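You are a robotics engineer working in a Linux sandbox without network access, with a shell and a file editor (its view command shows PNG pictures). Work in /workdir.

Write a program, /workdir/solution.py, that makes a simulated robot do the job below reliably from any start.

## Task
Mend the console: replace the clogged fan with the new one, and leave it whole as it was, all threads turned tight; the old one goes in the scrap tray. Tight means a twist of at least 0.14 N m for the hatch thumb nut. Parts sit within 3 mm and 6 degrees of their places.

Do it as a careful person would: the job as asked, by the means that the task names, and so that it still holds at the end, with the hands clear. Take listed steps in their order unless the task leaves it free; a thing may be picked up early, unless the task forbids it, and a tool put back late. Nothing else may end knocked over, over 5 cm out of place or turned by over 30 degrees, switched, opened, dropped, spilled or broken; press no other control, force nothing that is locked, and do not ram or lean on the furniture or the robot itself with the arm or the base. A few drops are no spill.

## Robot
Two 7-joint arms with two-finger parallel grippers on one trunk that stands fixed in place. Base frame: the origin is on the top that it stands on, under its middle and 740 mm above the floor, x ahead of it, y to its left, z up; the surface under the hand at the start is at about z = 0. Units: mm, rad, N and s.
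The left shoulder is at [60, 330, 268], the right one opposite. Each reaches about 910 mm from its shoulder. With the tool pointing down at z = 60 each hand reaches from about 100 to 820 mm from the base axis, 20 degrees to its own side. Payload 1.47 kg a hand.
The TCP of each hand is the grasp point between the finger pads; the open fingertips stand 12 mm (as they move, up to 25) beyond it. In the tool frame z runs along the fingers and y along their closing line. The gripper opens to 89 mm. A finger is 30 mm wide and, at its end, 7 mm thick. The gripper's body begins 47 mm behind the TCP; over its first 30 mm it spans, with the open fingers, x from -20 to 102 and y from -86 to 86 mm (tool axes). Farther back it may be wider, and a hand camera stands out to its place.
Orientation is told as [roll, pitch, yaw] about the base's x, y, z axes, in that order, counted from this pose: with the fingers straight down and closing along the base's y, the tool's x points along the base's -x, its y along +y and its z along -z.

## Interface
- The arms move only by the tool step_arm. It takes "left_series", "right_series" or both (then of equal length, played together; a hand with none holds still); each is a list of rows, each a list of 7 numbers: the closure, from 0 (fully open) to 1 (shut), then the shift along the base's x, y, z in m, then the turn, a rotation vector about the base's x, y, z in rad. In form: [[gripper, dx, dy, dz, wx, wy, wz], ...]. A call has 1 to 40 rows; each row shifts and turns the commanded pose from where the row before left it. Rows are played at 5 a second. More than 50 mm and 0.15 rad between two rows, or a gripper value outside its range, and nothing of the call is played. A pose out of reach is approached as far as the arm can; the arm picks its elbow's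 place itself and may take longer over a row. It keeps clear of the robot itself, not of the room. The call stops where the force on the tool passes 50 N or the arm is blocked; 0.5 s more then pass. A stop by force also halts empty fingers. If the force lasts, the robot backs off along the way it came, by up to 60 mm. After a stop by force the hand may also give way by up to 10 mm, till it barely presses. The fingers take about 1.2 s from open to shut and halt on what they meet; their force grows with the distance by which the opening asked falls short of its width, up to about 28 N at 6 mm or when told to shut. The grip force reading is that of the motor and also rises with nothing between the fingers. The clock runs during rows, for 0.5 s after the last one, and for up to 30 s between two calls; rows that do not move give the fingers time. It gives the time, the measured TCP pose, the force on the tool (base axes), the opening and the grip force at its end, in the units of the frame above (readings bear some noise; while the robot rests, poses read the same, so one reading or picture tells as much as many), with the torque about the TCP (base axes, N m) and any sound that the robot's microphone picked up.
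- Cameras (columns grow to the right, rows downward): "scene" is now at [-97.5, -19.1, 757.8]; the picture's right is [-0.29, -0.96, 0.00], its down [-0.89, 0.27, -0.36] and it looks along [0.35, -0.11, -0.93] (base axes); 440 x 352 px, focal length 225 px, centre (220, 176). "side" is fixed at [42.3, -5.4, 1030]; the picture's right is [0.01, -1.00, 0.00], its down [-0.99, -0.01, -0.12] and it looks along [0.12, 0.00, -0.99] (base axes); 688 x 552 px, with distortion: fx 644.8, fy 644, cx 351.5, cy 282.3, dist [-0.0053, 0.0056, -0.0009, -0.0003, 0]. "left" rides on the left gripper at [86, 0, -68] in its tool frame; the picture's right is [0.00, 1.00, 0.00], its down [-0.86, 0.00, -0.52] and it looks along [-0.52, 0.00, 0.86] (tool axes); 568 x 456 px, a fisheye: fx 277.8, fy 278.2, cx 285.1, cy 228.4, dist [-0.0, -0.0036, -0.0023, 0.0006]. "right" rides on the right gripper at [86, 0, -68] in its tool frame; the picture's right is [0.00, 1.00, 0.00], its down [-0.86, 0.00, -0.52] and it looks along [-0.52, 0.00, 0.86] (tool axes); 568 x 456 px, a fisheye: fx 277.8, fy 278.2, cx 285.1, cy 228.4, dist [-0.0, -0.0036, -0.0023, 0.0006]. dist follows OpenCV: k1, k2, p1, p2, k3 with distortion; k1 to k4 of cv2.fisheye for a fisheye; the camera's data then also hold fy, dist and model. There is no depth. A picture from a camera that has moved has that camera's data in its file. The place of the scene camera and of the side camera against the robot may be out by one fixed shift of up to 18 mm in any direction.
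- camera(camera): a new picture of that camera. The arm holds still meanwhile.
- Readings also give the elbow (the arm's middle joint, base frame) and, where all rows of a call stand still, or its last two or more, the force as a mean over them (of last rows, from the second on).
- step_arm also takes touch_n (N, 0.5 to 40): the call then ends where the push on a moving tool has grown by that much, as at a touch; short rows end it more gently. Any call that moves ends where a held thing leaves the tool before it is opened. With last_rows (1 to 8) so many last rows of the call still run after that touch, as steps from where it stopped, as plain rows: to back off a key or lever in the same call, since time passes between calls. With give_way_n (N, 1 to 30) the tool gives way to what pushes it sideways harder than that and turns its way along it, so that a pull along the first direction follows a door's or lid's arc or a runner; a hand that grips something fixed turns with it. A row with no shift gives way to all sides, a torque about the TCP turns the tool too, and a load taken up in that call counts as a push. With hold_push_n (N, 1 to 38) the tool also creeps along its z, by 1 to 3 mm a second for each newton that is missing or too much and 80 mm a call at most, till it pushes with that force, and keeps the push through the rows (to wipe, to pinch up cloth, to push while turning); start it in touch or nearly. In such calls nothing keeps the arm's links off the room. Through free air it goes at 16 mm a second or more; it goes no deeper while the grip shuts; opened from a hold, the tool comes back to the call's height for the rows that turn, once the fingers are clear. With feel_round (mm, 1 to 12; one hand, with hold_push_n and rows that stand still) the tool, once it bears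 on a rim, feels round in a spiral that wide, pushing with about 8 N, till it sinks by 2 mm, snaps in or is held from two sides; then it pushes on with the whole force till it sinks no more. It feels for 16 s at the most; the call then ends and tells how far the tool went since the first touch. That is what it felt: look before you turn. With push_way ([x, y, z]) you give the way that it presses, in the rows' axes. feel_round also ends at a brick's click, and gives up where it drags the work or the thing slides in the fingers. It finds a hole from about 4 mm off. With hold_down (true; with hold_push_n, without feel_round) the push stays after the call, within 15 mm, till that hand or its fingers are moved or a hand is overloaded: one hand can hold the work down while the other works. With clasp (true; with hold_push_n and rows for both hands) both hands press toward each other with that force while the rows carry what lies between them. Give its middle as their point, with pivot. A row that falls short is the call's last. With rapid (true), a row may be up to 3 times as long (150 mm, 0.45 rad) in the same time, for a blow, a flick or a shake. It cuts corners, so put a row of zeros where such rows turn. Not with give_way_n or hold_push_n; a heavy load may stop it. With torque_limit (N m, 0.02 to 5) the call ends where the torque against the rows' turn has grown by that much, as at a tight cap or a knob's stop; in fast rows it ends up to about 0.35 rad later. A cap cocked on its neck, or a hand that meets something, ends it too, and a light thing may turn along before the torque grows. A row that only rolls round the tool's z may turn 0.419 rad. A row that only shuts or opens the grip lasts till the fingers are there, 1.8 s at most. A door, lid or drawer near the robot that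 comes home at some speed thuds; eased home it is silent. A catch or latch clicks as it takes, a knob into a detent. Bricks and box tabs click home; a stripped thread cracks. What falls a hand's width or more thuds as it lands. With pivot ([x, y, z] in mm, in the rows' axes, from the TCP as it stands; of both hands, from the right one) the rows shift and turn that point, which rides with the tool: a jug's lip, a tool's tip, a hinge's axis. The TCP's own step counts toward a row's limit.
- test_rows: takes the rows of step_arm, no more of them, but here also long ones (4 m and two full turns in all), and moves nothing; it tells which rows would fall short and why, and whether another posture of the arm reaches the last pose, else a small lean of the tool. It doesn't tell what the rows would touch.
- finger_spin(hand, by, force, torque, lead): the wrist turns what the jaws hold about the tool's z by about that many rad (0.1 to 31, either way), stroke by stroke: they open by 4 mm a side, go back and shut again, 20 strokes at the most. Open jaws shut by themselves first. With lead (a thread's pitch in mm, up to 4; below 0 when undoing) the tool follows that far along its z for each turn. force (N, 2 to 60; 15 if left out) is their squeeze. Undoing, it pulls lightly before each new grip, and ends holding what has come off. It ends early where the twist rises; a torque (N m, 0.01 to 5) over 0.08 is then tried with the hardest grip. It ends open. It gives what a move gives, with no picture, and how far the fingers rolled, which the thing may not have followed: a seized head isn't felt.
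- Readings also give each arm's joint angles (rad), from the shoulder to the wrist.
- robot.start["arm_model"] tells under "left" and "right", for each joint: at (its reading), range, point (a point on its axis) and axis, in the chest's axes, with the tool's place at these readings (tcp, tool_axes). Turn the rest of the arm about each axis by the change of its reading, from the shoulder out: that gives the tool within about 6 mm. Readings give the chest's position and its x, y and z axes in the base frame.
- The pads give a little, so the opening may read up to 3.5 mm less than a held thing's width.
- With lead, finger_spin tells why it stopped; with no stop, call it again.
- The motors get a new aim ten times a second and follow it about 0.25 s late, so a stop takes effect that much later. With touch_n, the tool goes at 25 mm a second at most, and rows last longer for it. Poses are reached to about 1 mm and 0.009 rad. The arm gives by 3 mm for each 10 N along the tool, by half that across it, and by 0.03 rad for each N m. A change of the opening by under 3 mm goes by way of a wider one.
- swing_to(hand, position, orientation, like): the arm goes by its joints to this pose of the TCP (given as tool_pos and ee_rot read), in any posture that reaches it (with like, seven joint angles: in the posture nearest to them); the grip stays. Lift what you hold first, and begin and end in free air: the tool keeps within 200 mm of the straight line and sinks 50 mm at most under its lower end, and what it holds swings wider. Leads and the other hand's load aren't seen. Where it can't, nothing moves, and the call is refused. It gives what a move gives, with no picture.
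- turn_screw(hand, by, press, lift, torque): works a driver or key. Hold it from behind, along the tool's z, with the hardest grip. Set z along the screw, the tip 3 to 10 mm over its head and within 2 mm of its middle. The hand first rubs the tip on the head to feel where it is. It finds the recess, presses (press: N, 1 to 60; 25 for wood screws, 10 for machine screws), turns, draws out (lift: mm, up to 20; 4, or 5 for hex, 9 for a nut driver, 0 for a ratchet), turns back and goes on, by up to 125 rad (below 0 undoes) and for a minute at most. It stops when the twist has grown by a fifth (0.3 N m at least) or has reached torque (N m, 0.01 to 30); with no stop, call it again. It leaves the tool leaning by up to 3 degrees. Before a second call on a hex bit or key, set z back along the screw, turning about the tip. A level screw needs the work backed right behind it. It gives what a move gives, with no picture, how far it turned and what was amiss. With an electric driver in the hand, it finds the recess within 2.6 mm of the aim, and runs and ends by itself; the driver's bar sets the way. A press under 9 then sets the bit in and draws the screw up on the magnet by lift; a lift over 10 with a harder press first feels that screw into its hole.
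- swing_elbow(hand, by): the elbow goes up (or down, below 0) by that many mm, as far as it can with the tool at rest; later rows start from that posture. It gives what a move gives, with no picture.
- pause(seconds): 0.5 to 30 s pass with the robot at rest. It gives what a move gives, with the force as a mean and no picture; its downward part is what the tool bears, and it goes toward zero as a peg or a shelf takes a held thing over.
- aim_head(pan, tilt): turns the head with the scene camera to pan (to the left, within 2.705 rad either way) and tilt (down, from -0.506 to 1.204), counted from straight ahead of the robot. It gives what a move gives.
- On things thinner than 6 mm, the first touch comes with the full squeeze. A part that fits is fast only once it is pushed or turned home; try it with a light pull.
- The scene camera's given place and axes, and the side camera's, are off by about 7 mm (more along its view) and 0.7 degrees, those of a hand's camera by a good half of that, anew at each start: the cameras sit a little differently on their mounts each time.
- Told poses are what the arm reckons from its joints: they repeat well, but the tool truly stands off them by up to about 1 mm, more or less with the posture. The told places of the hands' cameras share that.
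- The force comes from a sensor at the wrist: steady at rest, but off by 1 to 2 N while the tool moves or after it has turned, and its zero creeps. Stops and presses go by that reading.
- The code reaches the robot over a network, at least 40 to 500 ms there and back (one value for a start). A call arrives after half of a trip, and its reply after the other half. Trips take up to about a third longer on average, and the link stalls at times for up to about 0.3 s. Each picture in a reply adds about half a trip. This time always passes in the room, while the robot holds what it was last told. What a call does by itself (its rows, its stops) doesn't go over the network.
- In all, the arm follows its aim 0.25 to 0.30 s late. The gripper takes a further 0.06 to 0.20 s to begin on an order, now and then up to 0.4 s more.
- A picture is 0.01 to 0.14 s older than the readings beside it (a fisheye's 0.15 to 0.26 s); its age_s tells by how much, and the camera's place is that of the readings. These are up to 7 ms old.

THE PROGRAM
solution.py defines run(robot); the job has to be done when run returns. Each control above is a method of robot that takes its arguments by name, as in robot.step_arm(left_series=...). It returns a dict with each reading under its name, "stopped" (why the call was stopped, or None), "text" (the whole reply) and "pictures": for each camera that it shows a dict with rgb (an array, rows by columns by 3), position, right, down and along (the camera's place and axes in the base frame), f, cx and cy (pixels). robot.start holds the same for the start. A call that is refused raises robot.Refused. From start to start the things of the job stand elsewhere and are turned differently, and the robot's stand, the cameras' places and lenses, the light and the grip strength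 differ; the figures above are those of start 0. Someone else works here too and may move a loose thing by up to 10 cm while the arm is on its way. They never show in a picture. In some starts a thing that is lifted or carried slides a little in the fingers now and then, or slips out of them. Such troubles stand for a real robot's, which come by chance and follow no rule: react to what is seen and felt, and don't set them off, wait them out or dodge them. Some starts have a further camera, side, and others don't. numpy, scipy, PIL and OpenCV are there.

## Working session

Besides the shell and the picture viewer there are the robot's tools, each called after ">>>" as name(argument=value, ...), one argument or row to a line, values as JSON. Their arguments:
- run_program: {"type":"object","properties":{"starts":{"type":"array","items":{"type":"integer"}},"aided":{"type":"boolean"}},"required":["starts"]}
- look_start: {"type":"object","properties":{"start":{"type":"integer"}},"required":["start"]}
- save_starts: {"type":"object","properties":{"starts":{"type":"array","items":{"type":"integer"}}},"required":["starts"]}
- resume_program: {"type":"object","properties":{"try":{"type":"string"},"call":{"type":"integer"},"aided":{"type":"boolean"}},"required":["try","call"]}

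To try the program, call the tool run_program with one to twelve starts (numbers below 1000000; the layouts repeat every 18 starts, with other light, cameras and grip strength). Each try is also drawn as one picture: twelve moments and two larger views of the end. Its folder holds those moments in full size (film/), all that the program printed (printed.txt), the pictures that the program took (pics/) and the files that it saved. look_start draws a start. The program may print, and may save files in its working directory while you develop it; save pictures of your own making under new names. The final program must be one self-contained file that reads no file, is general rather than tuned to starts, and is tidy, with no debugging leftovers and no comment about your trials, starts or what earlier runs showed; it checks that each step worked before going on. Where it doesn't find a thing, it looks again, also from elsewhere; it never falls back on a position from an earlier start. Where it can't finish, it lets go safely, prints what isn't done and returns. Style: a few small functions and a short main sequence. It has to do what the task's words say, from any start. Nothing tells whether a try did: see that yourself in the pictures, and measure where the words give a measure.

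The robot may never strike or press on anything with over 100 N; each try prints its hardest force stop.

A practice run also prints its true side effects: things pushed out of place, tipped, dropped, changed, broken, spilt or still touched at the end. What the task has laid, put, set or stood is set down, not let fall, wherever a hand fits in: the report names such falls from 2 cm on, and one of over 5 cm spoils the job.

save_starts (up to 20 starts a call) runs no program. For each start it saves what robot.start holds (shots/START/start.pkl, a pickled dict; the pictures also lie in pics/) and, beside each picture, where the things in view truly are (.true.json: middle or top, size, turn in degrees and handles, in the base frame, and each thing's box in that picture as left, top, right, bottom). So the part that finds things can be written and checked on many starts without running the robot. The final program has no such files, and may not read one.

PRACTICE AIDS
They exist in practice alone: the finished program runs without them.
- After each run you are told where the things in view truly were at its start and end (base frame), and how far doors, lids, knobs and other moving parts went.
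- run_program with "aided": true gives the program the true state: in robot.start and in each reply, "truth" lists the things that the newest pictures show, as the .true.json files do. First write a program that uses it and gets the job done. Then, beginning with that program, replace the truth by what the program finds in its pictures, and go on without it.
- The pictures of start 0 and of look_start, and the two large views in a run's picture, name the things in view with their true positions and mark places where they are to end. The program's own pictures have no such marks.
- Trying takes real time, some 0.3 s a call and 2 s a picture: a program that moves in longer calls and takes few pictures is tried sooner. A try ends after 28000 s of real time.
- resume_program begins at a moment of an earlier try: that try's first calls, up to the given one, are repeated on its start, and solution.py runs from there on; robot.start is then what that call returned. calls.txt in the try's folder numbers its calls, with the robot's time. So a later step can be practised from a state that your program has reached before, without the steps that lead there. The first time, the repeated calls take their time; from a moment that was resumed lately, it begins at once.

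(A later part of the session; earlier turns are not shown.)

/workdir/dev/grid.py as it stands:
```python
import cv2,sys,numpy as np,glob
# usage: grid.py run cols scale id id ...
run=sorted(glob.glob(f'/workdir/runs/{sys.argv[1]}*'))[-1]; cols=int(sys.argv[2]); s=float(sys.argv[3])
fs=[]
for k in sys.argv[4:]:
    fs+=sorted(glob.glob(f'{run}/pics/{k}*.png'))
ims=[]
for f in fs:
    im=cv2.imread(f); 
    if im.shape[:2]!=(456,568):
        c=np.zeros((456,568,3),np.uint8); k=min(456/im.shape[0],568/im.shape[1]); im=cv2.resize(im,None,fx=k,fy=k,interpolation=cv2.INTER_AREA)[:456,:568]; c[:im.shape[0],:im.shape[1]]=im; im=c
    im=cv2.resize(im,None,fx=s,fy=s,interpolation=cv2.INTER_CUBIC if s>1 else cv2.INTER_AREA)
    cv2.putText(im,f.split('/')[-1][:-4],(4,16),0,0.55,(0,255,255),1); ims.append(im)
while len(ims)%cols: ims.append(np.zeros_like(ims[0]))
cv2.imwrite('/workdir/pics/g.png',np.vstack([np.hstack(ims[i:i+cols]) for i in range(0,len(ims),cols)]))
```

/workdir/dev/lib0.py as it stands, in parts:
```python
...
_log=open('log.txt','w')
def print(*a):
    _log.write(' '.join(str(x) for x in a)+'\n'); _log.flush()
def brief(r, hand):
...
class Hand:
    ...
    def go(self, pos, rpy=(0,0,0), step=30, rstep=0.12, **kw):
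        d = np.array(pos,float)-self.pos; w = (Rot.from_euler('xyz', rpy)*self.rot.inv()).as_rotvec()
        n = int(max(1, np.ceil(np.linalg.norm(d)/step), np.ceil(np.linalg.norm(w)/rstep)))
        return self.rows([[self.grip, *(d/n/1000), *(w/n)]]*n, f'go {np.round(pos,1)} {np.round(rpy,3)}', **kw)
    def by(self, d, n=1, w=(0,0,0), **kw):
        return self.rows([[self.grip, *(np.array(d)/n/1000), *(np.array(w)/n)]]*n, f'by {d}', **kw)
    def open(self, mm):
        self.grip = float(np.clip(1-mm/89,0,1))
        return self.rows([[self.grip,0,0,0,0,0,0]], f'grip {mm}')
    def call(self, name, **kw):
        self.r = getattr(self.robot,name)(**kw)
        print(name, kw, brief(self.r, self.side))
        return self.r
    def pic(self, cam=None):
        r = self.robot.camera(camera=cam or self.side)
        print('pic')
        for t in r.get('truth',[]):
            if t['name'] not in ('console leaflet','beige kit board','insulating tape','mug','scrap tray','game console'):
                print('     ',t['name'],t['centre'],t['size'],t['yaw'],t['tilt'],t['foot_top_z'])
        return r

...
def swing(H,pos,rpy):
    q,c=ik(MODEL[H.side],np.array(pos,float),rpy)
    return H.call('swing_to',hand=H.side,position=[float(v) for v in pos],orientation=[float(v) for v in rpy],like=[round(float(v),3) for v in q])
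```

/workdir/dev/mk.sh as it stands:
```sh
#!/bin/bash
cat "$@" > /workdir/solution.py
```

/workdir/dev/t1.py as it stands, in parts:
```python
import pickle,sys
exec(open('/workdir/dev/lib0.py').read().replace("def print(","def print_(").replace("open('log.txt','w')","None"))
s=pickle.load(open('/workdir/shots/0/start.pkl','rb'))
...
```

```bash
cd /workdir; d=$(ls -d runs/* | tail -1); cat $d/log.txt | cut -c1-330 | head -24; echo ...; tail -8 $d/log.txt | cut -c1-250;  tail -1 $d/calls.txt
```

```text
pause {'seconds': 0.5} t=207.6 p=[339.1,199.6,160.1] r=[0.009,0.005,-0.001] F=[-0.1,0.3,-0.6] T=[-0.05,0.0,-0.01] w=39.6 g=0.1 q=[-0.831,-1.126,1.093,2.604,0.935,1.415,2.789] e=[-77.1,111.1,415.9] | 
swing_to {'hand': 'left', 'position': [300.0, 450.0, 260.0], 'orientation': [0.0, 0.0, 1.57], 'like': [-0.464, -0.739, -0.0, 2.57, -0.0, 1.311, -2.036]} t=213.8 p=[300.1,449.7,259.8] r=[0.0,0.003,1.574] F=[0.0,-0.2,-2.8] T=[0.02,0.0,-0.01] w=39.6 g=0.1 q=[-0.417,-0.738,-0.037,2.569,-0.023,1.312,-2.007] e=[-86.2,267.9,519.9] | 
swing_to {'hand': 'right', 'position': [237.0, -30.0, 200.0], 'orientation': [0.0, 0.0, 1.6], 'like': [1.038, -0.381, 0.0, 2.501, 0.0, 1.022, 2.579]} t=220.8 p=[236.7,-30.1,199.6] r=[-0.002,0.004,1.6] F=[0.4,0.1,0.1] T=[0.02,0.04,0.02] w=88.9 g=0.0 q=[1.021,-0.38,0.017,2.501,0.005,1.023,2.576] e=[27.9,-380.8,559.9] | 
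grip 36 t=222.4 p=[236.9,-30.1,199.7] r=[-0.002,0.004,1.6] F=[0.1,0.0,0.1] T=[0.04,0.0,0.01] w=36.0 g=0.0 q=[1.021,-0.38,0.017,2.501,0.005,1.023,2.574] e=[27.9,-380.8,559.9] | 
go [237 -30 130] [0.  0.  1.6] t=223.7 p=[237.4,-29.9,130.4] r=[-0.002,-0.002,1.601] F=[0.2,0.0,0.3] T=[0.03,0.02,0.02] w=36.0 g=0.1 q=[1.004,-0.262,0.035,2.618,0.012,0.782,2.567] e=[45.0,-350.1,565.0] | 
go [237.  -30.  103.5] [0.  0.  1.6] t=225.3 p=[236.7,-30.3,103.5] r=[0.007,-0.003,1.601] F=[-0.2,0.0,0.0] T=[0.02,-0.04,0.01] w=36.0 g=0.0 q=[0.998,-0.195,0.037,2.648,0.024,0.689,2.557] e=[56.0,-333.1,565.9] | 
grip 0 t=226.7 p=[236.8,-30.1,103.7] r=[0.007,-0.003,1.601] F=[-0.5,-0.1,-0.1] T=[0.0,0.01,-0.03] w=22.0 g=27.8 q=[0.998,-0.195,0.037,2.648,0.024,0.689,2.557] e=[55.0,-333.0,566.0] | 
turn t=229.9 p=[236.6,-30.3,104.3] r=[0.005,-0.004,0.648] F=[-0.7,-0.3,0.7] T=[0.02,-0.09,-0.01] w=22.0 g=28.2 q=[1.635,-0.243,-0.616,2.648,-0.211,0.698,-2.594] e=[92.0,-356.9,563.0] | 
by [0, 0, 2] t=230.7 p=[236.6,-30.3,104.3] r=[0.005,-0.003,0.646] F=[0.7,2.8,-5.5] T=[-0.03,-0.12,0.0] w=22.0 g=27.5 q=[1.634,-0.243,-0.614,2.648,-0.211,0.698,-2.592] e=[92.0,-356.9,563.0] | 
pause {'seconds': 0.5} t=231.8 p=[236.6,-30.3,104.3] r=[0.005,-0.003,0.646] F=[0.9,2.9,-5.4] T=[-0.07,-0.09,-0.02] w=22.0 g=28.1 q=[1.634,-0.243,-0.614,2.649,-0.211,0.698,-2.592] e=[92.0,-356.9,563.0] | 
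by [0, 0, -2] t=232.6 p=[236.6,-30.3,104.3] r=[0.005,-0.003,0.646] F=[0.2,1.2,-3.1] T=[-0.06,-0.09,0.01] w=22.0 g=27.5 q=[1.634,-0.243,-0.614,2.648,-0.211,0.698,-2.592] e=[92.0,-356.9,563.0] | 
grip 34 t=233.6 p=[236.7,-30.2,104.4] r=[0.005,-0.003,0.646] F=[-0.5,0.2,-0.1] T=[-0.08,-0.09,-0.02] w=33.5 g=0.0 q=[1.634,-0.243,-0.614,2.648,-0.211,0.698,-2.592] e=[92.0,-356.9,563.0] | 
back t=236.8 p=[236.5,-29.8,104.6] r=[0.002,-0.003,1.593] F=[0.0,0.2,-0.2] T=[-0.02,0.0,0.01] w=33.5 g=0.1 q=[1.026,-0.197,0.01,2.648,0.009,0.691,2.58] e=[56.1,-334.9,565.8] | 
grip 0 t=238.2 p=[236.6,-29.8,104.6] r=[0.002,-0.002,1.597] F=[0.5,-0.1,-0.1] T=[0.03,0.0,-0.02] w=22.0 g=27.7 q=[1.028,-0.197,0.01,2.648,0.007,0.689,2.578] e=[56.1,-334.9,565.8] | 
turn t=241.4 p=[237.0,-30.0,105.3] r=[0.003,-0.002,0.647] F=[0.0,1.8,-0.5] T=[-0.1,-0.12,0.0] w=22.0 g=27.8 q=[1.663,-0.248,-0.644,2.644,-0.225,0.705,-2.583] e=[93.9,-358.1,562.1] | 
by [0, 0, 2] t=242.2 p=[237.0,-30.0,105.3] r=[0.004,-0.002,0.646] F=[1.1,3.6,-5.3] T=[-0.02,-0.1,-0.01] w=22.0 g=27.9 q=[1.663,-0.246,-0.642,2.644,-0.225,0.707,-2.581] e=[93.9,-358.1,562.1] | 
pause {'seconds': 0.5} t=243.2 p=[237.0,-30.1,105.3] r=[0.004,-0.002,0.646] F=[1.0,3.6,-5.2] T=[-0.01,-0.11,-0.01] w=22.0 g=28.5 q=[1.663,-0.248,-0.642,2.644,-0.225,0.705,-2.58] e=[93.9,-358.1,562.1] | 
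by [0, 0, -2] t=244.8 p=[237.0,-30.1,105.3] r=[0.004,-0.002,0.644] F=[0.4,2.2,-3.3] T=[-0.04,-0.11,0.0] w=22.0 g=28.0 q=[1.662,-0.246,-0.642,2.644,-0.223,0.705,-2.58] e=[93.9,-358.1,562.1] | 
grip 34 t=246.8 p=[236.8,-30.1,105.8] r=[0.004,-0.002,0.644] F=[-0.6,0.2,0.0] T=[-0.06,-0.11,-0.03] w=33.5 g=0.0 q=[1.662,-0.25,-0.641,2.642,-0.225,0.71,-2.58] e=[94.1,-359.0,562.1] | 
back t=250.0 p=[236.9,-29.8,106.0] r=[0.001,-0.005,1.597] F=[-0.1,0.1,0.2] T=[-0.01,-0.03,0.01] w=33.5 g=0.1 q=[0.984,-0.202,0.054,2.648,0.023,0.693,2.564] e=[53.0,-335.1,566.0] | 
grip 0 t=251.2 p=[236.6,-29.8,105.9] r=[0.001,-0.005,1.599] F=[-1.4,-0.1,0.4] T=[0.02,-0.02,-0.02] w=21.6 g=28.0 q=[0.986,-0.202,0.052,2.648,0.023,0.695,2.562] e=[53.0,-335.1,566.0] | 
turn t=254.6 p=[236.9,-29.9,106.6] r=[0.003,0.0,0.648] F=[0.3,0.8,-2.4] T=[-0.09,-0.06,-0.04] w=21.6 g=28.2 q=[1.663,-0.251,-0.644,2.641,-0.225,0.714,-2.581] e=[94.0,-359.1,562.0] | 
by [0, 0, 2] t=255.3 p=[236.9,-29.9,106.7] r=[0.004,0.0,0.645] F=[1.1,3.7,-8.1] T=[-0.05,-0.11,0.0] w=21.6 g=27.8 q=[1.663,-0.251,-0.642,2.642,-0.225,0.714,-2.58] e=[94.0,-359.1,562.0] | 
pause {'seconds': 0.5} t=256.4 p=[236.9,-29.9,106.7] r=[0.003,0.0,0.644] F=[0.9,3.7,-8.3] T=[0.01,-0.07,-0.05] w=21.6 g=27.9 q=[1.663,-0.251,-0.642,2.641,-0.223,0.714,-2.581] e=[94.0,-359.1,562.0] | 
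...
by [0, 0, -2] t=305.5 p=[237.0,-29.9,111.9] r=[0.005,-0.004,0.644] F=[-0.4,0.7,-3.5] T=[-0.07,-0.11,0.0] w=22.0 g=27.4 q=[1.67,-0.271,-0.649,2.637,-0.239,0.731,-2.569] e=[94.9,-365.1,562.0] | 
grip 34 t=306.5 p=[237.1,-30.0,113.0] r=[0.005,-0.004,0.644] F=[-0.5,0.2,-0.1] T=[-0.06,-0.08,-0.03] w=33.8 g=0.0 q=[1.67,-0.274,-0.649,2.637,-0.241,0.735,-2.567] e=[94.9,-366.1,561.0] | 
back t=309.7 p=[236.6,-29.6,112.0] r=[0.005,0.0,1.597] F=[-0.1,0.2,0.0] T=[-0.03,-0.02,-0.01] w=33.8 g=0.0 q=[0.984,-0.215,0.056,2.635,0.024,0.723,2.566] e=[51.0,-338.1,565.1] | 
grip 0 t=310.9 p=[237.0,-29.5,112.0] r=[0.004,0.0,1.597] F=[1.4,0.2,-0.1] T=[-0.03,-0.05,-0.03] w=22.0 g=28.1 q=[0.984,-0.215,0.054,2.635,0.023,0.723,2.564] e=[51.0,-338.1,565.1] | 
turn t=314.1 p=[236.7,-30.2,114.2] r=[0.007,-0.006,0.646] F=[-0.6,0.3,-0.7] T=[-0.08,-0.11,-0.03] w=22.0 g=27.6 q=[1.649,-0.278,-0.627,2.639,-0.236,0.735,-2.573] e=[94.1,-367.1,561.0] | 
by [0, 0, 2] t=314.9 p=[236.9,-30.2,115.6] r=[0.007,-0.005,0.642] F=[-0.6,0.3,-0.4] T=[-0.09,-0.09,-0.03] w=22.0 g=28.1 q=[1.646,-0.281,-0.623,2.637,-0.237,0.742,-2.567] e=[94.1,-368.1,561.0] | 
pause {'seconds': 0.5} t=316.0 p=[236.9,-30.2,115.6] r=[0.007,-0.005,0.642] F=[-0.6,0.2,-0.5] T=[-0.07,-0.1,-0.03] w=22.0 g=27.9 q=[1.646,-0.281,-0.623,2.637,-0.236,0.742,-2.567] e=[94.1,-368.1,561.0] | 
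pic
98 316.1 s camera
```

```bash
cd /workdir; grep -h "stopped in row" runs/006_start0/printed.txt | head -1 | cut -c200-900
python3 - <<'E'
s=open('/workdir/dev/lib0.py').read()
s=s.replace("    _log.write(' '.join","    _log.write('%.0f '%(time.time()%10000)+' '.join")
open('/workdir/dev/lib0.py','w').write(s)
E
cat > dev/e6.py <<'E'

def run(robot):
    L=Hand(robot,'left'); R=Hand(robot,'right'); L.grip=0.55; R.grip=1
    R.call('pause',seconds=0.5)
    R.by([0,0,30],3); R.go([340,-200,150],[0,0,0]); R.go([340,-200,50]); R.go([340,-200,25],step=2,touch_n=4); R.open(40); R.go([340,-200,160]); R.go([380,-400,300])
    L.r=R.r
    Y=np.pi/2
    L.go([260,200,200],[0,0,Y]); L.go([237,45,150],[0,0,Y]); L.open(50)
    L.go([237,45,102],[0,0,Y],step=10,touch_n=5); L.open(0); L.pic()
    L.by([0,0,20],8); L.call('pause',seconds=0.5);  L.by([0,0,30],3); L.pic()
    L.go([290,360,150],[0,0,Y]); L.go([290,360,45],[0,0,Y]); L.go([290,360,25],[0,0,Y],step=2,touch_n=4); L.open(50); L.go([290,360,160],[0,0,Y]); L.pic()
    L.go([300,150,200],[0,0,Y])
    L.open(89)
    for p,r in (([237,110,170],[0,0,Y]),([237,60,120],[0,0,Y]),([300,45,150],[0,0,0]),([250,45,120],[0,0,0])):
        L.go(p,r); L.pic()
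E
dev/mk.sh dev/lib0.py dev/model.py dev/e6.py
```

```text
 in row 8 (left hand): the force on the tool changed by as much as was asked; the commanded pose now lies on the row's line, as far along as the tool got | stopped in row 8 (left hand): the force on the tool changed by as much as was asked; the commanded pose now lies on the row's line, as far along as the tool got
```

>>> resume_program(
  try="008_start0",
  call=98,
  aided=true,
)

```text
start 0: the program ran to its end; ended at 366 s after 34 calls; force stops 0; side effects: none; picture: runs/009_start0/film.png
truly, at the start (base frame, mm): new fan middle [123.0, 210.0, 11.0], turned -8.0 degrees; service hatch middle [237.0, 45.0, 83.0], turned -90.0 degrees; hatch thumb nut middle [237.0, 120.0, 85.0], turned -90.0 degrees; hatch thumb nut middle [237.0, -30.0, 85.0], turned -90.0 degrees; scrap tray top [207.0, -225.0, 10.0], turned -90.0 degrees; console leaflet middle [524.0, 101.0, 133.0], turned -94.0 degrees; game console middle [237.0, 15.0, 47.0], turned -90.0 degrees; beige kit board middle [262.0, 60.0, 3.0], turned -90.0 degrees; scrap tray middle [207.0, -225.0, 20.0], turned -90.0 degrees; insulating tape middle [610.0, -260.0, 10.0], turned -90.0 degrees
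truly, at the end (base frame, mm): new fan middle [122.0, 210.0, 11.0], turned -8.0 degrees; dust filter middle [237.0, 45.0, 67.0], turned -90.0 degrees; service hatch middle [290.0, 358.0, 16.0], turned -90.0 degrees; orange air duct middle [237.0, 45.0, 57.0], turned -90.0 degrees; hatch thumb nut middle [340.0, 200.0, 15.0], turned 89.0 degrees; hatch thumb nut middle [340.0, -200.0, 15.0], turned 155.0 degrees; clogged fan middle [237.0, 45.0, 42.0], turned -90.0 degrees; scrap tray top [207.0, -225.0, 10.0], turned -90.0 degrees; game console middle [237.0, 15.0, 47.0], turned -90.0 degrees; beige kit board middle [262.0, 60.0, 3.0], turned -90.0 degrees; console leaflet middle [524.0, 101.0, 133.0], turned -94.0 degrees; scrap tray middle [207.0, -225.0, 20.0], turned -90.0 degrees; mug middle [580.0, -400.0, 48.0], turned -50.0 degrees; insulating tape middle [610.0, -260.0, 10.0], turned -90.0 degrees
```

```bash
cd /workdir; d=$(ls -d runs/* | tail -1); grep -v "new fan\|thumb nut\|service hatch" $d/log.txt | sed 's/ T=.* w=/ w=/' | cut -c1-230 ;  tail -1 $d/calls.txt; ls $d/pics | grep png
```

```text
2808 pause {'seconds': 0.5} t=317.3 p=[236.8,-30.2,115.4] r=[0.007,-0.005,0.642] F=[-0.6,0.4,-0.5] w=22.0 g=27.9 q=[1.646,-0.281,-0.623,2.637,-0.236,0.742,-2.567] e=[93.9,-368.0,561.0] | 
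2810 by [0, 0, 30] t=318.5 p=[236.8,-30.2,145.6] r=[0.005,-0.005,0.642] F=[-0.6,0.4,-0.7] w=22.0 g=27.6 q=[1.627,-0.356,-0.588,2.597,-0.255,0.853,-2.548] e=[92.0,-389.0,558.2] | 
2813 go [ 340 -200  150] [0 0 0] t=320.5 p=[339.9,-200.1,150.0] r=[0.002,0.003,0.009] F=[-0.4,0.0,-0.3] w=22.0 g=27.4 q=[1.168,-0.593,-0.726,2.69,-0.463,0.974,-2.342] e=[41.0,-464.1,532.9] | 
2815 go [ 340 -200   50] [0 0 0] t=321.9 p=[339.0,-200.5,49.5] r=[0.0,0.004,-0.001] F=[-0.4,0.0,-0.7] w=22.0 g=28.0 q=[1.312,-0.246,-0.963,2.806,-0.415,0.518,-2.41] e=[91.0,-382.0,559.1] | 
2819 go [ 340 -200   25] [0 0 0] t=324.4 p=[340.9,-200.3,36.3] r=[-0.002,-0.002,-0.005] F=[0.1,0.2,0.1] w=22.0 g=28.0 q=[1.367,-0.169,-1.007,2.813,-0.342,0.442,-2.459] e=[99.0,-359.9,562.1] | stopped in row 9 (right hand): the for
2820 grip 40 t=325.6 p=[340.9,-200.3,36.2] r=[-0.002,-0.002,-0.005] F=[0.0,0.0,0.1] w=40.0 g=0.0 q=[1.367,-0.168,-1.007,2.813,-0.342,0.442,-2.459] e=[99.0,-359.9,562.1] | 
2822 go [ 340 -200  160] [0 0 0] t=327.1 p=[339.2,-200.1,160.6] r=[0.0,-0.004,-0.007] F=[-0.3,0.1,-0.2] w=40.0 g=0.2 q=[1.162,-0.62,-0.703,2.677,-0.463,1.011,-2.32] e=[37.2,-470.1,529.9] | 
2824 go [ 380 -400  300] [0 0 0] t=329.5 p=[379.5,-399.8,300.1] r=[0.002,0.003,0.004] F=[-0.1,0.1,0.1] w=40.0 g=0.0 q=[0.956,-0.869,-0.798,2.271,-0.576,1.566,-2.768] e=[-25.0,-515.0,485.1] | 
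2827 go [260 200 200] [0.    0.    1.571] t=331.9 p=[259.8,200.0,199.9] r=[0.0,0.0,1.574] F=[-0.3,0.0,-2.7] w=39.6 g=0.1 q=[-0.063,-0.984,0.539,2.772,0.459,1.311,-1.436] e=[-157.0,289.1,468.1] | 
2829 go [237  45 150] [0.    0.    1.571] t=333.9 p=[237.6,44.9,149.5] r=[0.004,0.0,1.566] F=[-0.5,-0.5,-3.0] w=39.6 g=0.2 q=[-0.087,-0.684,1.047,2.583,0.681,1.063,-1.108] e=[-100.0,270.0,511.9] | 
2829 grip 50 t=334.9 p=[237.6,45.0,149.4] r=[0.004,0.0,1.566] F=[-0.4,-0.4,-3.1] w=49.7 g=0.1 q=[-0.087,-0.684,1.047,2.583,0.681,1.061,-1.108] e=[-100.0,270.0,511.9] | 
2832 go [237  45 102] [0.    0.    1.571] t=337.4 p=[237.0,45.7,101.9] r=[-0.002,0.0,1.567] F=[0.1,-0.4,0.3] w=49.7 g=0.2 q=[-0.141,-0.578,1.192,2.648,0.723,0.871,-1.105] e=[-76.1,260.9,523.9] | 
2834 grip 0 t=338.8 p=[236.9,45.6,102.8] r=[-0.002,0.0,1.574] F=[-0.1,-0.1,0.2] w=28.1 g=28.2 q=[-0.15,-0.593,1.199,2.646,0.737,0.883,-1.108] e=[-79.1,260.0,522.0] | 
2836 pic
2839 by [0, 0, 20] t=341.1 p=[237.0,45.8,122.5] r=[-0.003,0.0,1.574] F=[0.1,-0.1,-0.9] w=28.1 g=28.0 q=[-0.108,-0.637,1.124,2.627,0.712,0.958,-1.101] e=[-90.0,266.0,517.0] | 
2841 pause {'seconds': 0.5} t=342.2 p=[237.0,45.8,122.3] r=[-0.003,0.0,1.574] F=[0.0,0.1,-0.7] w=28.1 g=27.6 q=[-0.108,-0.637,1.124,2.627,0.712,0.958,-1.101] e=[-90.0,266.0,517.0] | 
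2842 by [0, 0, 30] t=343.4 p=[236.8,45.9,152.6] r=[-0.003,0.0,1.574] F=[0.3,-0.3,-0.6] w=28.1 g=28.0 q=[-0.065,-0.689,1.028,2.587,0.67,1.063,-1.091] e=[-102.1,274.1,511.0] | 
2844 pic
2849 go [290 360 150] [0.    0.    1.571] t=347.2 p=[290.8,359.6,150.4] r=[0.002,-0.002,1.569] F=[0.2,0.2,-0.9] w=28.1 g=28.3 q=[-0.391,-0.838,0.278,2.92,0.234,1.052,-1.892] e=[-104.0,247.1,501.9] | 
2852 go [290 360  45] [0.    0.    1.571] t=348.7 p=[289.7,360.6,44.5] r=[-0.003,0.002,1.571] F=[0.0,0.1,-0.6] w=28.1 g=27.7 q=[-0.36,-0.447,0.325,3.075,0.291,0.506,-1.89] e=[-10.1,285.8,553.8] | 
2855 go [290 360  25] [0.    0.    1.571] t=350.7 p=[290.1,359.4,34.8] r=[-0.002,0.0,1.571] F=[0.5,0.2,-0.7] w=28.1 g=27.8 q=[-0.36,-0.386,0.332,3.077,0.291,0.445,-1.885] e=[5.8,291.1,558.0] | stopped in row 7 (left hand): the for
2857 grip 50 t=352.9 p=[289.0,359.8,34.9] r=[-0.002,0.0,1.571] F=[0.2,-0.1,-0.1] w=50.0 g=0.1 q=[-0.358,-0.389,0.33,3.081,0.291,0.445,-1.887] e=[4.9,290.9,558.0] | 
2859 go [290 360 160] [0.    0.    1.571] t=354.5 p=[289.6,359.1,159.5] r=[-0.003,0.0,1.571] F=[0.1,0.3,-0.3] w=50.0 g=0.0 q=[-0.37,-0.86,0.246,2.908,0.211,1.086,-1.878] e=[-111.8,250.0,498.1] | 
2860 pic
2862 go [300 150 200] [0.    0.    1.571] t=356.8 p=[300.6,151.0,200.1] r=[0.009,0.0,1.571] F=[-0.1,0.3,-0.7] w=50.0 g=0.0 q=[-0.141,-0.733,0.686,2.609,0.476,1.192,-1.358] e=[-99.9,273.9,513.0] | 
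2864 grip 89 t=358.2 p=[300.7,151.0,200.1] r=[0.009,0.0,1.571] F=[0.2,0.2,-0.2] w=88.9 g=0.0 q=[-0.14,-0.733,0.684,2.609,0.476,1.192,-1.358] e=[-99.9,273.9,513.0] | 
2865 go [237 110 170] [0.    0.    1.571] t=359.4 p=[236.8,109.5,170.4] r=[-0.005,-0.005,1.573] F=[0.1,0.0,0.3] w=88.9 g=0.0 q=[0.023,-0.862,0.808,2.709,0.625,1.189,-1.211] e=[-140.0,296.9,485.7] | 
2867 pic
2867       dust filter [237.0, 45.0, 67.0] [50.0, 50.0, 12.0] -90.0 0 [61.0, 73.0]
2867       orange air duct [237.0, 45.0, 57.0] [57.0, 57.0, 16.0] -90.0 0 [49.0, 65.0]
2868 go [237  60 120] [0.    0.    1.571] t=360.7 p=[237.4,60.4,119.9] r=[0.005,0.002,1.571] F=[0.2,-0.1,-0.1] w=88.9 g=0.2 q=[-0.079,-0.649,1.077,2.665,0.712,0.96,-1.133] e=[-93.1,272.0,516.9] | 
2870 pic
2870       dust filter [237.0, 45.0, 67.0] [50.0, 50.0, 12.0] -90.0 0 [61.0, 73.0]
2870       orange air duct [237.0, 45.0, 57.0] [57.0, 57.0, 16.0] -90.0 0 [49.0, 65.0]
2870       clogged fan [237.0, 45.0, 42.0] [50.0, 50.0, 15.0] -90.0 0 [34.0, 49.0]
2873 go [300  45 150] [0 0 0] t=364.2 p=[300.3,45.3,149.3] r=[-0.005,0.005,-0.002] F=[-0.1,0.6,2.2] w=88.9 g=0.0 q=[0.038,-0.311,0.813,2.503,0.302,0.878,-2.512] e=[3.1,294.1,558.0] | 
2874 pic
2874       dust filter [237.0, 45.0, 67.0] [50.0, 50.0, 12.0] -90.0 0 [61.0, 73.0]
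2874       orange air duct [237.0, 45.0, 57.0] [57.0, 57.0, 16.0] -90.0 0 [49.0, 65.0]
2876 go [250  45 120] [0 0 0] t=365.4 p=[249.5,45.3,119.8] r=[0.001,-0.005,0.0] F=[-0.3,0.3,2.2] w=88.9 g=0.1 q=[0.124,-0.393,0.878,2.635,0.412,0.808,-2.471] e=[-24.9,300.0,551.8] | 
2877 pic
2877       dust filter [237.0, 45.0, 67.0] [50.0, 50.0, 12.0] -90.0 0 [61.0, 73.0]
2877       orange air duct [237.0, 45.0, 57.0] [57.0, 57.0, 16.0] -90.0 0 [49.0, 65.0]
2877       clogged fan [237.0, 45.0, 42.0] [50.0, 50.0, 15.0] -90.0 0 [34.0, 49.0]
132 365.4 s camera
118_right.png
133_left.png
137_left.png
144_left.png
148_left.png
150_left.png
152_left.png
154_left.png
```

```bash
cd /workdir; python3 dev/grid.py 009 3 1.0 137 144 148 150 152 154
```

```text
(no output)
```

View /workdir/pics/g.png

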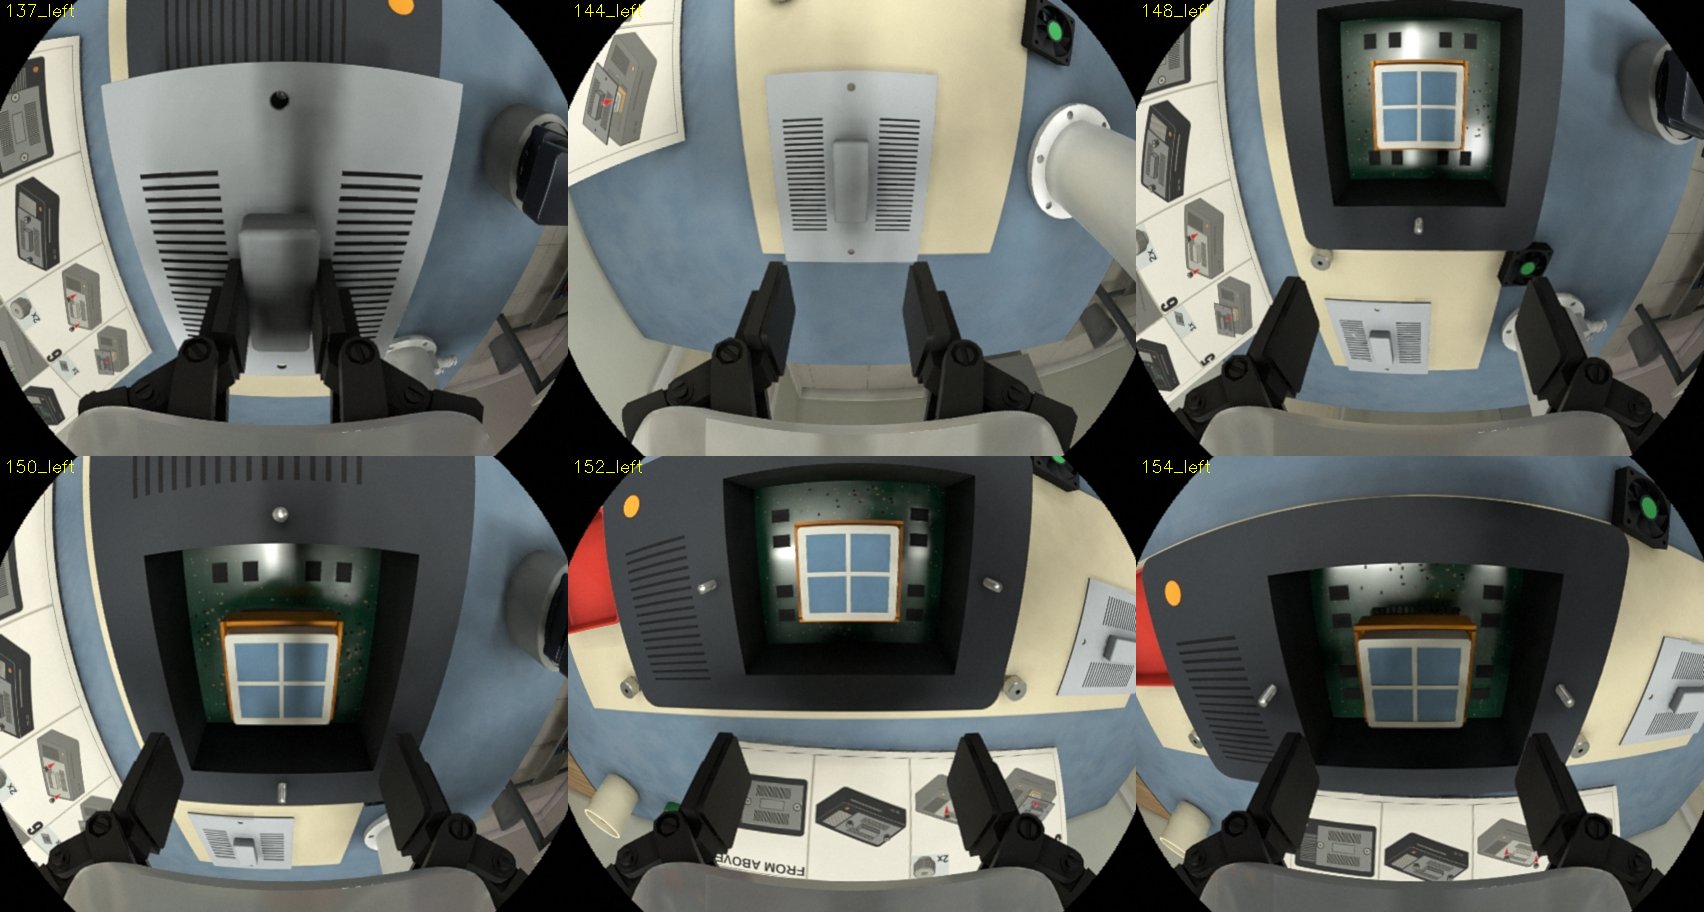

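```bash
cd /workdir; cat > dev/e7.py <<'E'

def run(robot):
    L=Hand(robot,'left'); R=Hand(robot,'right'); L.grip=0.0
    L.call('pause',seconds=0.5)
    P=[0,0,np.pi-0.001]
    L.go([260,45,170],[0,0,1.5]); L.go([200,45,160],P)
    L.call('swing_elbow',hand='left',by=200)
    def views():
        L.go([165,45,125],P); L.pic(); L.go([205,45,125],P); L.pic()
    def take(w,z,park):
        L.go([237,45,125],P); L.open(w+12); L.go([237,45,z],P,step=5,touch_n=5); L.pic(); L.open(0); L.by([0,0,20],8); L.go([237,45,135],P); L.pic()
        L.go([*park,135],P); L.go([*park,50],P); L.go([*park,20],P,step=3,touch_n=4); L.open(w+12); L.by([0,0,40],2); L.go([park[0]-60,park[1],90],P); L.pic(); L.by([0,0,60],2)
        L.call('swing_elbow',hand='left',by=200)
    views()
    take(50,88.6,(275,205))
    views()
    take(57,72.4,(340,-140))
    views()
    take(50,58.6,(215,-215))
    views()
    L.go([237,45,125],P); L.pic()
    L.go([237,105,125],[0,0,1.57]); L.pic()
    L.go([237,45,100],[0,0,1.57]); L.pic()
    L.go([237,45,160],[0,0,1.57]); L.go([300,300,260],[0,0,1.57]); L.go([300,500,260],[0,0,1.57]); R.r=L.r
    swing(R,[200,100,200],[0,0,-1.57])
    for p,y in (([123,150,100],-1.57),([123,210,30],-1.57),([65,197,25],-1.57),([65,197,25],-0.5),([65,197,25],-2.5),([40,150,25],-1.57),([123,210,30],0),([123,210,30],-3.14),([191,273,30],-1.57),([305,318,30],-1.57),([150,380,30],-1.57)):
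        d=(np.array(p)-R.pos)/1000; w=y+1.57
        print(p,y,robot.test_rows(right_series=[[0.2,d[0],d[1],0,0,0,w],[0.2,0,0,d[2],0,0,0]])['text'])
    R.go([123,150,100],[0,0,-1.57]); R.pic(); R.pic('scene'); R.pic('side')
E
dev/mk.sh dev/lib0.py dev/model.py dev/e7.py
```

```text
(no output)
```

>>> resume_program(
  try="009_start0",
  call=132,
  aided=true,
)

```text
start 0: the program ran to its end; ended at 471 s after 96 calls; force stops 1, the hardest at 50 N; side effects: none; picture: runs/010_start0/film.png
truly, at the start (base frame, mm): new fan middle [123.0, 210.0, 11.0], turned -8.0 degrees; service hatch middle [237.0, 45.0, 83.0], turned -90.0 degrees; hatch thumb nut middle [237.0, 120.0, 85.0], turned -90.0 degrees; hatch thumb nut middle [237.0, -30.0, 85.0], turned -90.0 degrees; scrap tray top [207.0, -225.0, 10.0], turned -90.0 degrees; console leaflet middle [524.0, 101.0, 133.0], turned -94.0 degrees; game console middle [237.0, 15.0, 47.0], turned -90.0 degrees; beige kit board middle [262.0, 60.0, 3.0], turned -90.0 degrees; scrap tray middle [207.0, -225.0, 20.0], turned -90.0 degrees; insulating tape middle [610.0, -260.0, 10.0], turned -90.0 degrees
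truly, at the end (base frame, mm): new fan middle [122.0, 210.0, 11.0], turned -8.0 degrees; dust filter middle [274.0, 205.0, 12.0], turned -90.0 degrees; service hatch middle [290.0, 359.0, 16.0], turned -90.0 degrees; orange air duct middle [338.0, -144.0, 14.0], turned -86.0 degrees; hatch thumb nut middle [340.0, 201.0, 15.0], turned 89.0 degrees; clogged fan middle [242.0, 62.0, 42.0], turned -107.0 degrees; scrap tray top [207.0, -225.0, 10.0], turned -90.0 degrees; game console middle [233.0, 34.0, 47.0], turned -107.0 degrees; beige kit board middle [262.0, 60.0, 3.0], turned -90.0 degrees; scrap tray middle [207.0, -225.0, 20.0], turned -90.0 degrees; console leaflet middle [524.0, 101.0, 133.0], turned -94.0 degrees
```

```bash
cd /workdir; d=$(ls -d runs/* | tail -1); grep -v "new fan\|thumb nut\|service hatch\|^[0-9]*     " $d/log.txt | grep "reach\|stopped\|swing\|grip 0\|short\|^[0-9]* \[" | sed 's/ T=.* w=/ w=/' | cut -c1-270 ;  tail -1 $d/calls.txt; ls $d/pics | grep png | tr '\n' ' '
```

```text
3098 swing_elbow {'hand': 'left', 'by': 200} t=375.0 p=[200.2,45.3,159.2] r=[0.004,0.0,3.138] F=[-0.2,0.1,-1.1] w=88.9 g=0.2 q=[0.97,-0.443,0.141,2.672,0.079,0.908,1.045] e=[9.2,391.1,555.0] | left hand out of reach, approached as far as the arm can: row 1
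3114 grip 0 t=383.8 p=[237.8,44.7,88.3] r=[0.0,0.004,3.142] F=[0.3,0.0,0.2] w=50.0 g=27.4 q=[0.887,-0.195,0.133,2.704,0.038,0.63,0.988] e=[51.0,330.0,566.1] | 
3128 go [275 205  20] [0.    0.    3.141] t=391.9 p=[274.5,205.4,35.5] r=[0.009,-0.002,3.138] F=[-0.2,0.1,-0.1] w=50.0 g=27.3 q=[0.668,-0.312,-0.19,3.028,-0.122,0.421,0.595] e=[34.1,363.0,562.9] | stops so far: 1, the hardest at 50 N / stopped in row 8 (left hand): the 
3137 swing_elbow {'hand': 'left', 'by': 200} t=397.3 p=[215.4,205.0,149.6] r=[-0.005,-0.003,3.138] F=[0.1,0.0,0.0] w=61.9 g=0.1 q=[0.735,-1.002,-0.059,3.004,-0.058,1.145,0.724] e=[-100.0,479.1,470.2] | left hand out of reach, approached as far as the arm can: row 1 / st
3152 grip 0 t=407.2 p=[236.0,44.7,73.4] r=[0.0,-0.002,3.136] F=[-0.2,-0.3,-0.1] w=57.2 g=27.8 q=[0.815,-0.154,0.211,2.717,0.061,0.576,0.967] e=[56.0,318.2,564.9] | stops so far: 1, the hardest at 50 N
3171 go [ 340 -140   20] [0.    0.    3.141] t=416.0 p=[341.4,-142.4,38.4] r=[0.007,0.002,-3.138] F=[-0.1,-0.8,0.9] w=57.2 g=27.3 q=[0.878,0.527,0.166,1.916,-0.126,0.7,1.121] e=[176.1,175.8,495.0] | stops so far: 1, the hardest at 50 N / stopped in row 7 (left hand): th
3181 swing_elbow {'hand': 'left', 'by': 200} t=421.7 p=[279.7,-140.5,150.1] r=[-0.004,0.004,3.14] F=[-0.1,-0.3,-0.2] w=69.1 g=0.1 q=[0.923,0.253,0.227,1.962,-0.075,0.935,1.187] e=[125.1,225.0,539.1] | left hand out of reach, approached as far as the arm can: row 1 / sto
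3194 go [237.   45.   58.6] [0.    0.    3.141] t=431.2 p=[237.2,44.3,69.3] r=[0.003,0.003,3.14] F=[0.1,0.1,1.0] w=62.3 g=0.1 q=[0.833,-0.14,0.192,2.721,0.049,0.553,0.977] e=[60.1,316.1,565.1] | stops so far: 1, the hardest at 50 N / stopped in row 14 (left hand): the f
3202 grip 0 t=433.3 p=[239.0,35.2,74.6] r=[0.028,0.014,3.135] F=[-1.4,-16.9,3.0] w=3.6 g=25.6 q=[0.836,-0.143,0.195,2.712,0.058,0.539,0.976] e=[59.1,316.0,565.3] | stops so far: 1, the hardest at 50 N
3212 go [237  45 135] [0.    0.    3.141] t=437.0 p=[242.1,38.1,154.0] r=[0.023,0.017,-3.137] F=[0.2,0.0,-0.5] w=0.0 g=20.4 q=[0.829,-0.351,0.185,2.62,0.08,0.841,0.956] e=[18.1,362.0,560.8] | stops so far: 1, the hardest at 50 N / stopped in row 2 (left hand): the held 
3221 go [ 215 -215   20] [0.    0.    3.141] t=443.0 p=[215.7,-214.6,34.4] r=[-0.002,0.0,-3.142] F=[-0.2,0.3,0.9] w=0.0 g=20.2 q=[1.026,0.604,0.295,1.824,-0.246,0.752,1.456] e=[153.9,144.0,481.0] | stops so far: 1, the hardest at 50 N / stopped in row 8 (left hand): the
3231 swing_elbow {'hand': 'left', 'by': 200} t=449.0 p=[154.5,-214.9,150.3] r=[0.002,0.002,3.142] F=[0.3,0.1,-0.3] w=61.6 g=0.1 q=[1.07,0.372,0.372,1.815,-0.161,0.981,1.506] e=[115.9,188.1,523.0] | left hand out of reach, approached as far as the arm can: row 1 / stops 
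3257 swing_to {'hand': 'right', 'position': [200.0, 100.0, 200.0], 'orientation': [0.0, 0.0, -1.57], 'like': [1.256, -0.027, 0.0, 2.155, 0.0, 1.013, -0.316]} t=468.0 p=[199.5,100.4,199.9] r=[0.002,-0.004,-1.567] F=[0.1,0.1,-0.1] w=40.0 g=0.1 q=[1.232,-0.024,0.026,2.152,
3257 [123, 150, 100] -1.57 every row is in reach
3258 [123, 210, 30] -1.57 right hand would fall short: row 1, 2 (row 1: the arm would meet the other arm; short by 21.0 mm and 0.0 rad; no clear posture reaches the last pose from here; it does with the tool turned by [0.0, 0.262, 0.0] rad about the base axes)
3258 [65, 197, 25] -1.57 right hand would fall short: row 1, 2 (row 1: the arm would meet the other arm; short by 52.0 mm and 0.0 rad; no clear posture reaches the last pose from here; it does with the tool turned by [0.367, 0.367, 0.0] rad about the base axes)
3259 [65, 197, 25] -0.5 right hand would fall short: row 1, 2 (row 1: the arm would meet the other arm; short by 78.0 mm and 0.506 rad; no clear posture reaches the last pose from here; it does with the tool turned by [-0.07, 0.244, 0.0] rad about the base axes)
3260 [65, 197, 25] -2.5 right hand would fall short: row 1, 2 (row 1: the arm would meet the other arm; short by 41.0 mm and 0.244 rad; no clear posture reaches the last pose from here; it does with the tool turned by [0.209, 0.157, 0.0] rad about the base axes)
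3261 [40, 150, 25] -1.57 right hand would fall short: row 1, 2 (row 1: the arm would meet the other arm; short by 47.0 mm and 0.0 rad; another posture of the arm reaches the last pose)
3261 [123, 210, 30] 0 right hand would fall short: row 1, 2 (row 1: the arm would meet the other arm; short by 42.0 mm and 0.489 rad; no clear posture reaches the last pose from here; it does with the tool turned by [0.0, 0.262, 0.0] rad about the base axes)
3262 [123, 210, 30] -3.14 right hand would fall short: row 2 (row 2: the arm would meet the robot's body; short by 17.0 mm and 0.0 rad; no clear posture reaches the last pose from here; it does with the tool turned by [0.262, 0.0, 0.0] rad about the base axes)
3262 [191, 273, 30] -1.57 every row is in reach
3263 [305, 318, 30] -1.57 every row is in reach
3263 [150, 380, 30] -1.57 right hand would fall short: row 1, 2 (row 1: the arm would meet the other arm; short by 111.0 mm and 0.0 rad; no clear posture reaches the last pose from here)
228 471.0 s camera
156_left.png 163_left.png 165_left.png 169_left.png 173_left.png 181_left.png 185_left.png 187_left.png 191_left.png 195_left.png 203_left.png 207_left.png 209_left.png 213_left.png 218_left.png 225_left.png 229_left.png 231_left.png 233_left.png 235_left.png 237_left.png 255_right.png 256_scene.png 257_side.png 
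```

```bash
cd /workdir; d=runs/010_start0; grep -v "new fan\|thumb nut\|service hatch\|^[0-9]*     " $d/log.txt | sed 's/ T=.* w=/ w=/; s/ q=.*\] |/ |/; s/stops so far: 1, the hardest at 50 N//' | cut -c1-330 | sed -n '2,3p;14,17p;33,42p;52,58p'; grep -n "duct\|clogged" $d/log.txt | cut -c1-100 | sed -n '8,22p'; python3 dev/grid.py 010 3 1.0 173 185 195 207 209 213
```

```text
3093 go [260  45 170] [0.  0.  1.5] t=369.8 p=[260.2,45.0,169.6] r=[-0.005,-0.002,1.504] F=[0.1,0.1,-0.4] w=88.9 g=0.0 | 
3096 go [200  45 160] [0.    0.    3.141] t=373.2 p=[200.1,44.6,159.8] r=[0.002,0.005,3.138] F=[0.2,-0.3,-1.3] w=88.9 g=0.1 | 
3118 by [0, 0, 20] t=386.0 p=[237.7,44.7,108.4] r=[0.0,0.004,3.142] F=[-0.2,-0.5,-0.5] w=50.0 g=27.5 | 
3119 go [237  45 135] [0.    0.    3.141] t=386.8 p=[236.3,45.0,134.4] r=[-0.002,0.002,3.14] F=[-0.3,-0.5,-0.3] w=50.0 g=27.3 | 
3120 pic
3123 go [275 205 135] [0.    0.    3.141] t=388.7 p=[275.2,205.4,134.9] r=[0.0,-0.002,3.142] F=[0.0,-0.5,-0.4] w=50.0 g=27.2 | 
3149 pic
3152 grip 0 t=407.2 p=[236.0,44.7,73.4] r=[0.0,-0.002,3.136] F=[-0.2,-0.3,-0.1] w=57.2 g=27.8 | 
3156 by [0, 0, 20] t=409.4 p=[235.9,45.1,92.9] r=[0.0,-0.002,3.135] F=[-0.2,0.0,-0.6] w=57.2 g=27.6 | heard: pop / 
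3158 go [237  45 135] [0.    0.    3.141] t=410.4 p=[236.5,45.0,135.3] r=[-0.002,-0.002,-3.14] F=[-0.1,0.0,-0.9] w=57.2 g=27.3 | 
3160 pic
3164 go [ 340 -140  135] [0.    0.    3.141] t=412.8 p=[340.2,-139.9,135.0] r=[0.0,0.0,-3.142] F=[0.1,-0.5,-0.6] w=57.2 g=27.3 | 
3166 go [ 340 -140   50] [0.    0.    3.141] t=414.0 p=[341.0,-142.3,51.7] r=[0.007,0.004,-3.138] F=[1.3,-4.1,0.9] w=57.2 g=27.2 | 
3171 go [ 340 -140   20] [0.    0.    3.141] t=416.0 p=[341.4,-142.4,38.4] r=[0.007,0.002,-3.138] F=[-0.1,-0.8,0.9] w=57.2 g=27.3 |  / stopped in row 7 (left hand): the force on the tool changed by as much as was asked; the commanded pose now lies on the row's line, as far along as the tool got
3173 grip 69 t=417.2 p=[341.4,-142.4,38.4] r=[0.009,0.004,-3.138] F=[0.2,-0.3,-0.2] w=69.1 g=0.1 | 
3174 by [0, 0, 40] t=418.2 p=[341.0,-141.6,78.3] r=[0.009,0.002,-3.138] F=[-0.1,0.0,-0.4] w=69.1 g=0.1 | 
3190 grip 62 t=427.8 p=[237.6,44.9,124.4] r=[-0.007,-0.002,3.14] F=[-0.1,-0.2,-0.1] w=62.3 g=0.0 | 
3194 go [237.   45.   58.6] [0.    0.    3.141] t=431.2 p=[237.2,44.3,69.3] r=[0.003,0.003,3.14] F=[0.1,0.1,1.0] w=62.3 g=0.1 |  / stopped in row 14 (left hand): the force on the tool changed by as much as was asked; the commanded pose now lies on the row's line, as far along as the tool got
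3196 pic
3202 grip 0 t=433.3 p=[239.0,35.2,74.6] r=[0.028,0.014,3.135] F=[-1.4,-16.9,3.0] w=3.6 g=25.6 | 
3209 by [0, 0, 20] t=435.7 p=[233.1,48.8,78.6] r=[-0.007,-0.005,3.136] F=[-1.7,-1.7,-19.0] w=3.2 g=25.9 | 
3212 go [237  45 135] [0.    0.    3.141] t=437.0 p=[242.1,38.1,154.0] r=[0.023,0.017,-3.137] F=[0.2,0.0,-0.5] w=0.0 g=20.4 |  / stopped in row 2 (left hand): the held thing left the tool; the commanded pose is now the measured one
3214 pic
56:3135       clogged fan [237.0, 45.0, 42.0] [50.0, 50.0, 15.0] -90.0 0 [34.0, 49.0]
64:3140       orange air duct [237.0, 45.0, 57.0] [57.0, 57.0, 16.0] -90.0 0 [49.0, 65.0]
67:3140       clogged fan [237.0, 45.0, 42.0] [50.0, 50.0, 15.0] -90.0 0 [34.0, 49.0]
73:3143       orange air duct [237.0, 45.0, 57.0] [57.0, 57.0, 16.0] -90.0 0 [49.0, 65.0]
76:3143       clogged fan [237.0, 45.0, 42.0] [50.0, 50.0, 15.0] -90.0 0 [34.0, 49.0]
83:3149       orange air duct [237.0, 45.0, 57.0] [57.0, 57.0, 16.0] -90.0 0 [49.0, 65.0]
86:3149       clogged fan [237.0, 45.0, 42.0] [50.0, 50.0, 15.0] -90.0 0 [34.0, 49.0]
94:3160       orange air duct [238.0, 45.0, 120.0] [57.0, 57.0, 16.0] -90.0 0 [112.0, 127.0]
97:3160       clogged fan [237.0, 45.0, 42.0] [50.0, 50.0, 15.0] -90.0 0 [34.0, 49.0]
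107:3179       orange air duct [338.0, -144.0, 14.0] [57.0, 57.0, 16.0] -86.0 0 [6.0, 22.0]
110:3179       clogged fan [221.0, 40.0, 42.0] [50.0, 50.0, 15.0] -100.0 0 [34.0, 49.0]
118:3185       orange air duct [338.0, -144.0, 14.0] [57.0, 57.0, 16.0] -86.0 0 [6.0, 22.0]
121:3185       clogged fan [221.0, 40.0, 42.0] [50.0, 50.0, 15.0] -100.0 0 [34.0, 49.0]
127:3188       orange air duct [338.0, -144.0, 14.0] [57.0, 57.0, 16.0] -86.0 0 [6.0, 22.0]
130:3188       clogged fan [221.0, 40.0, 42.0] [50.0, 50.0, 15.0] -100.0 0 [34.0, 49.0]
```

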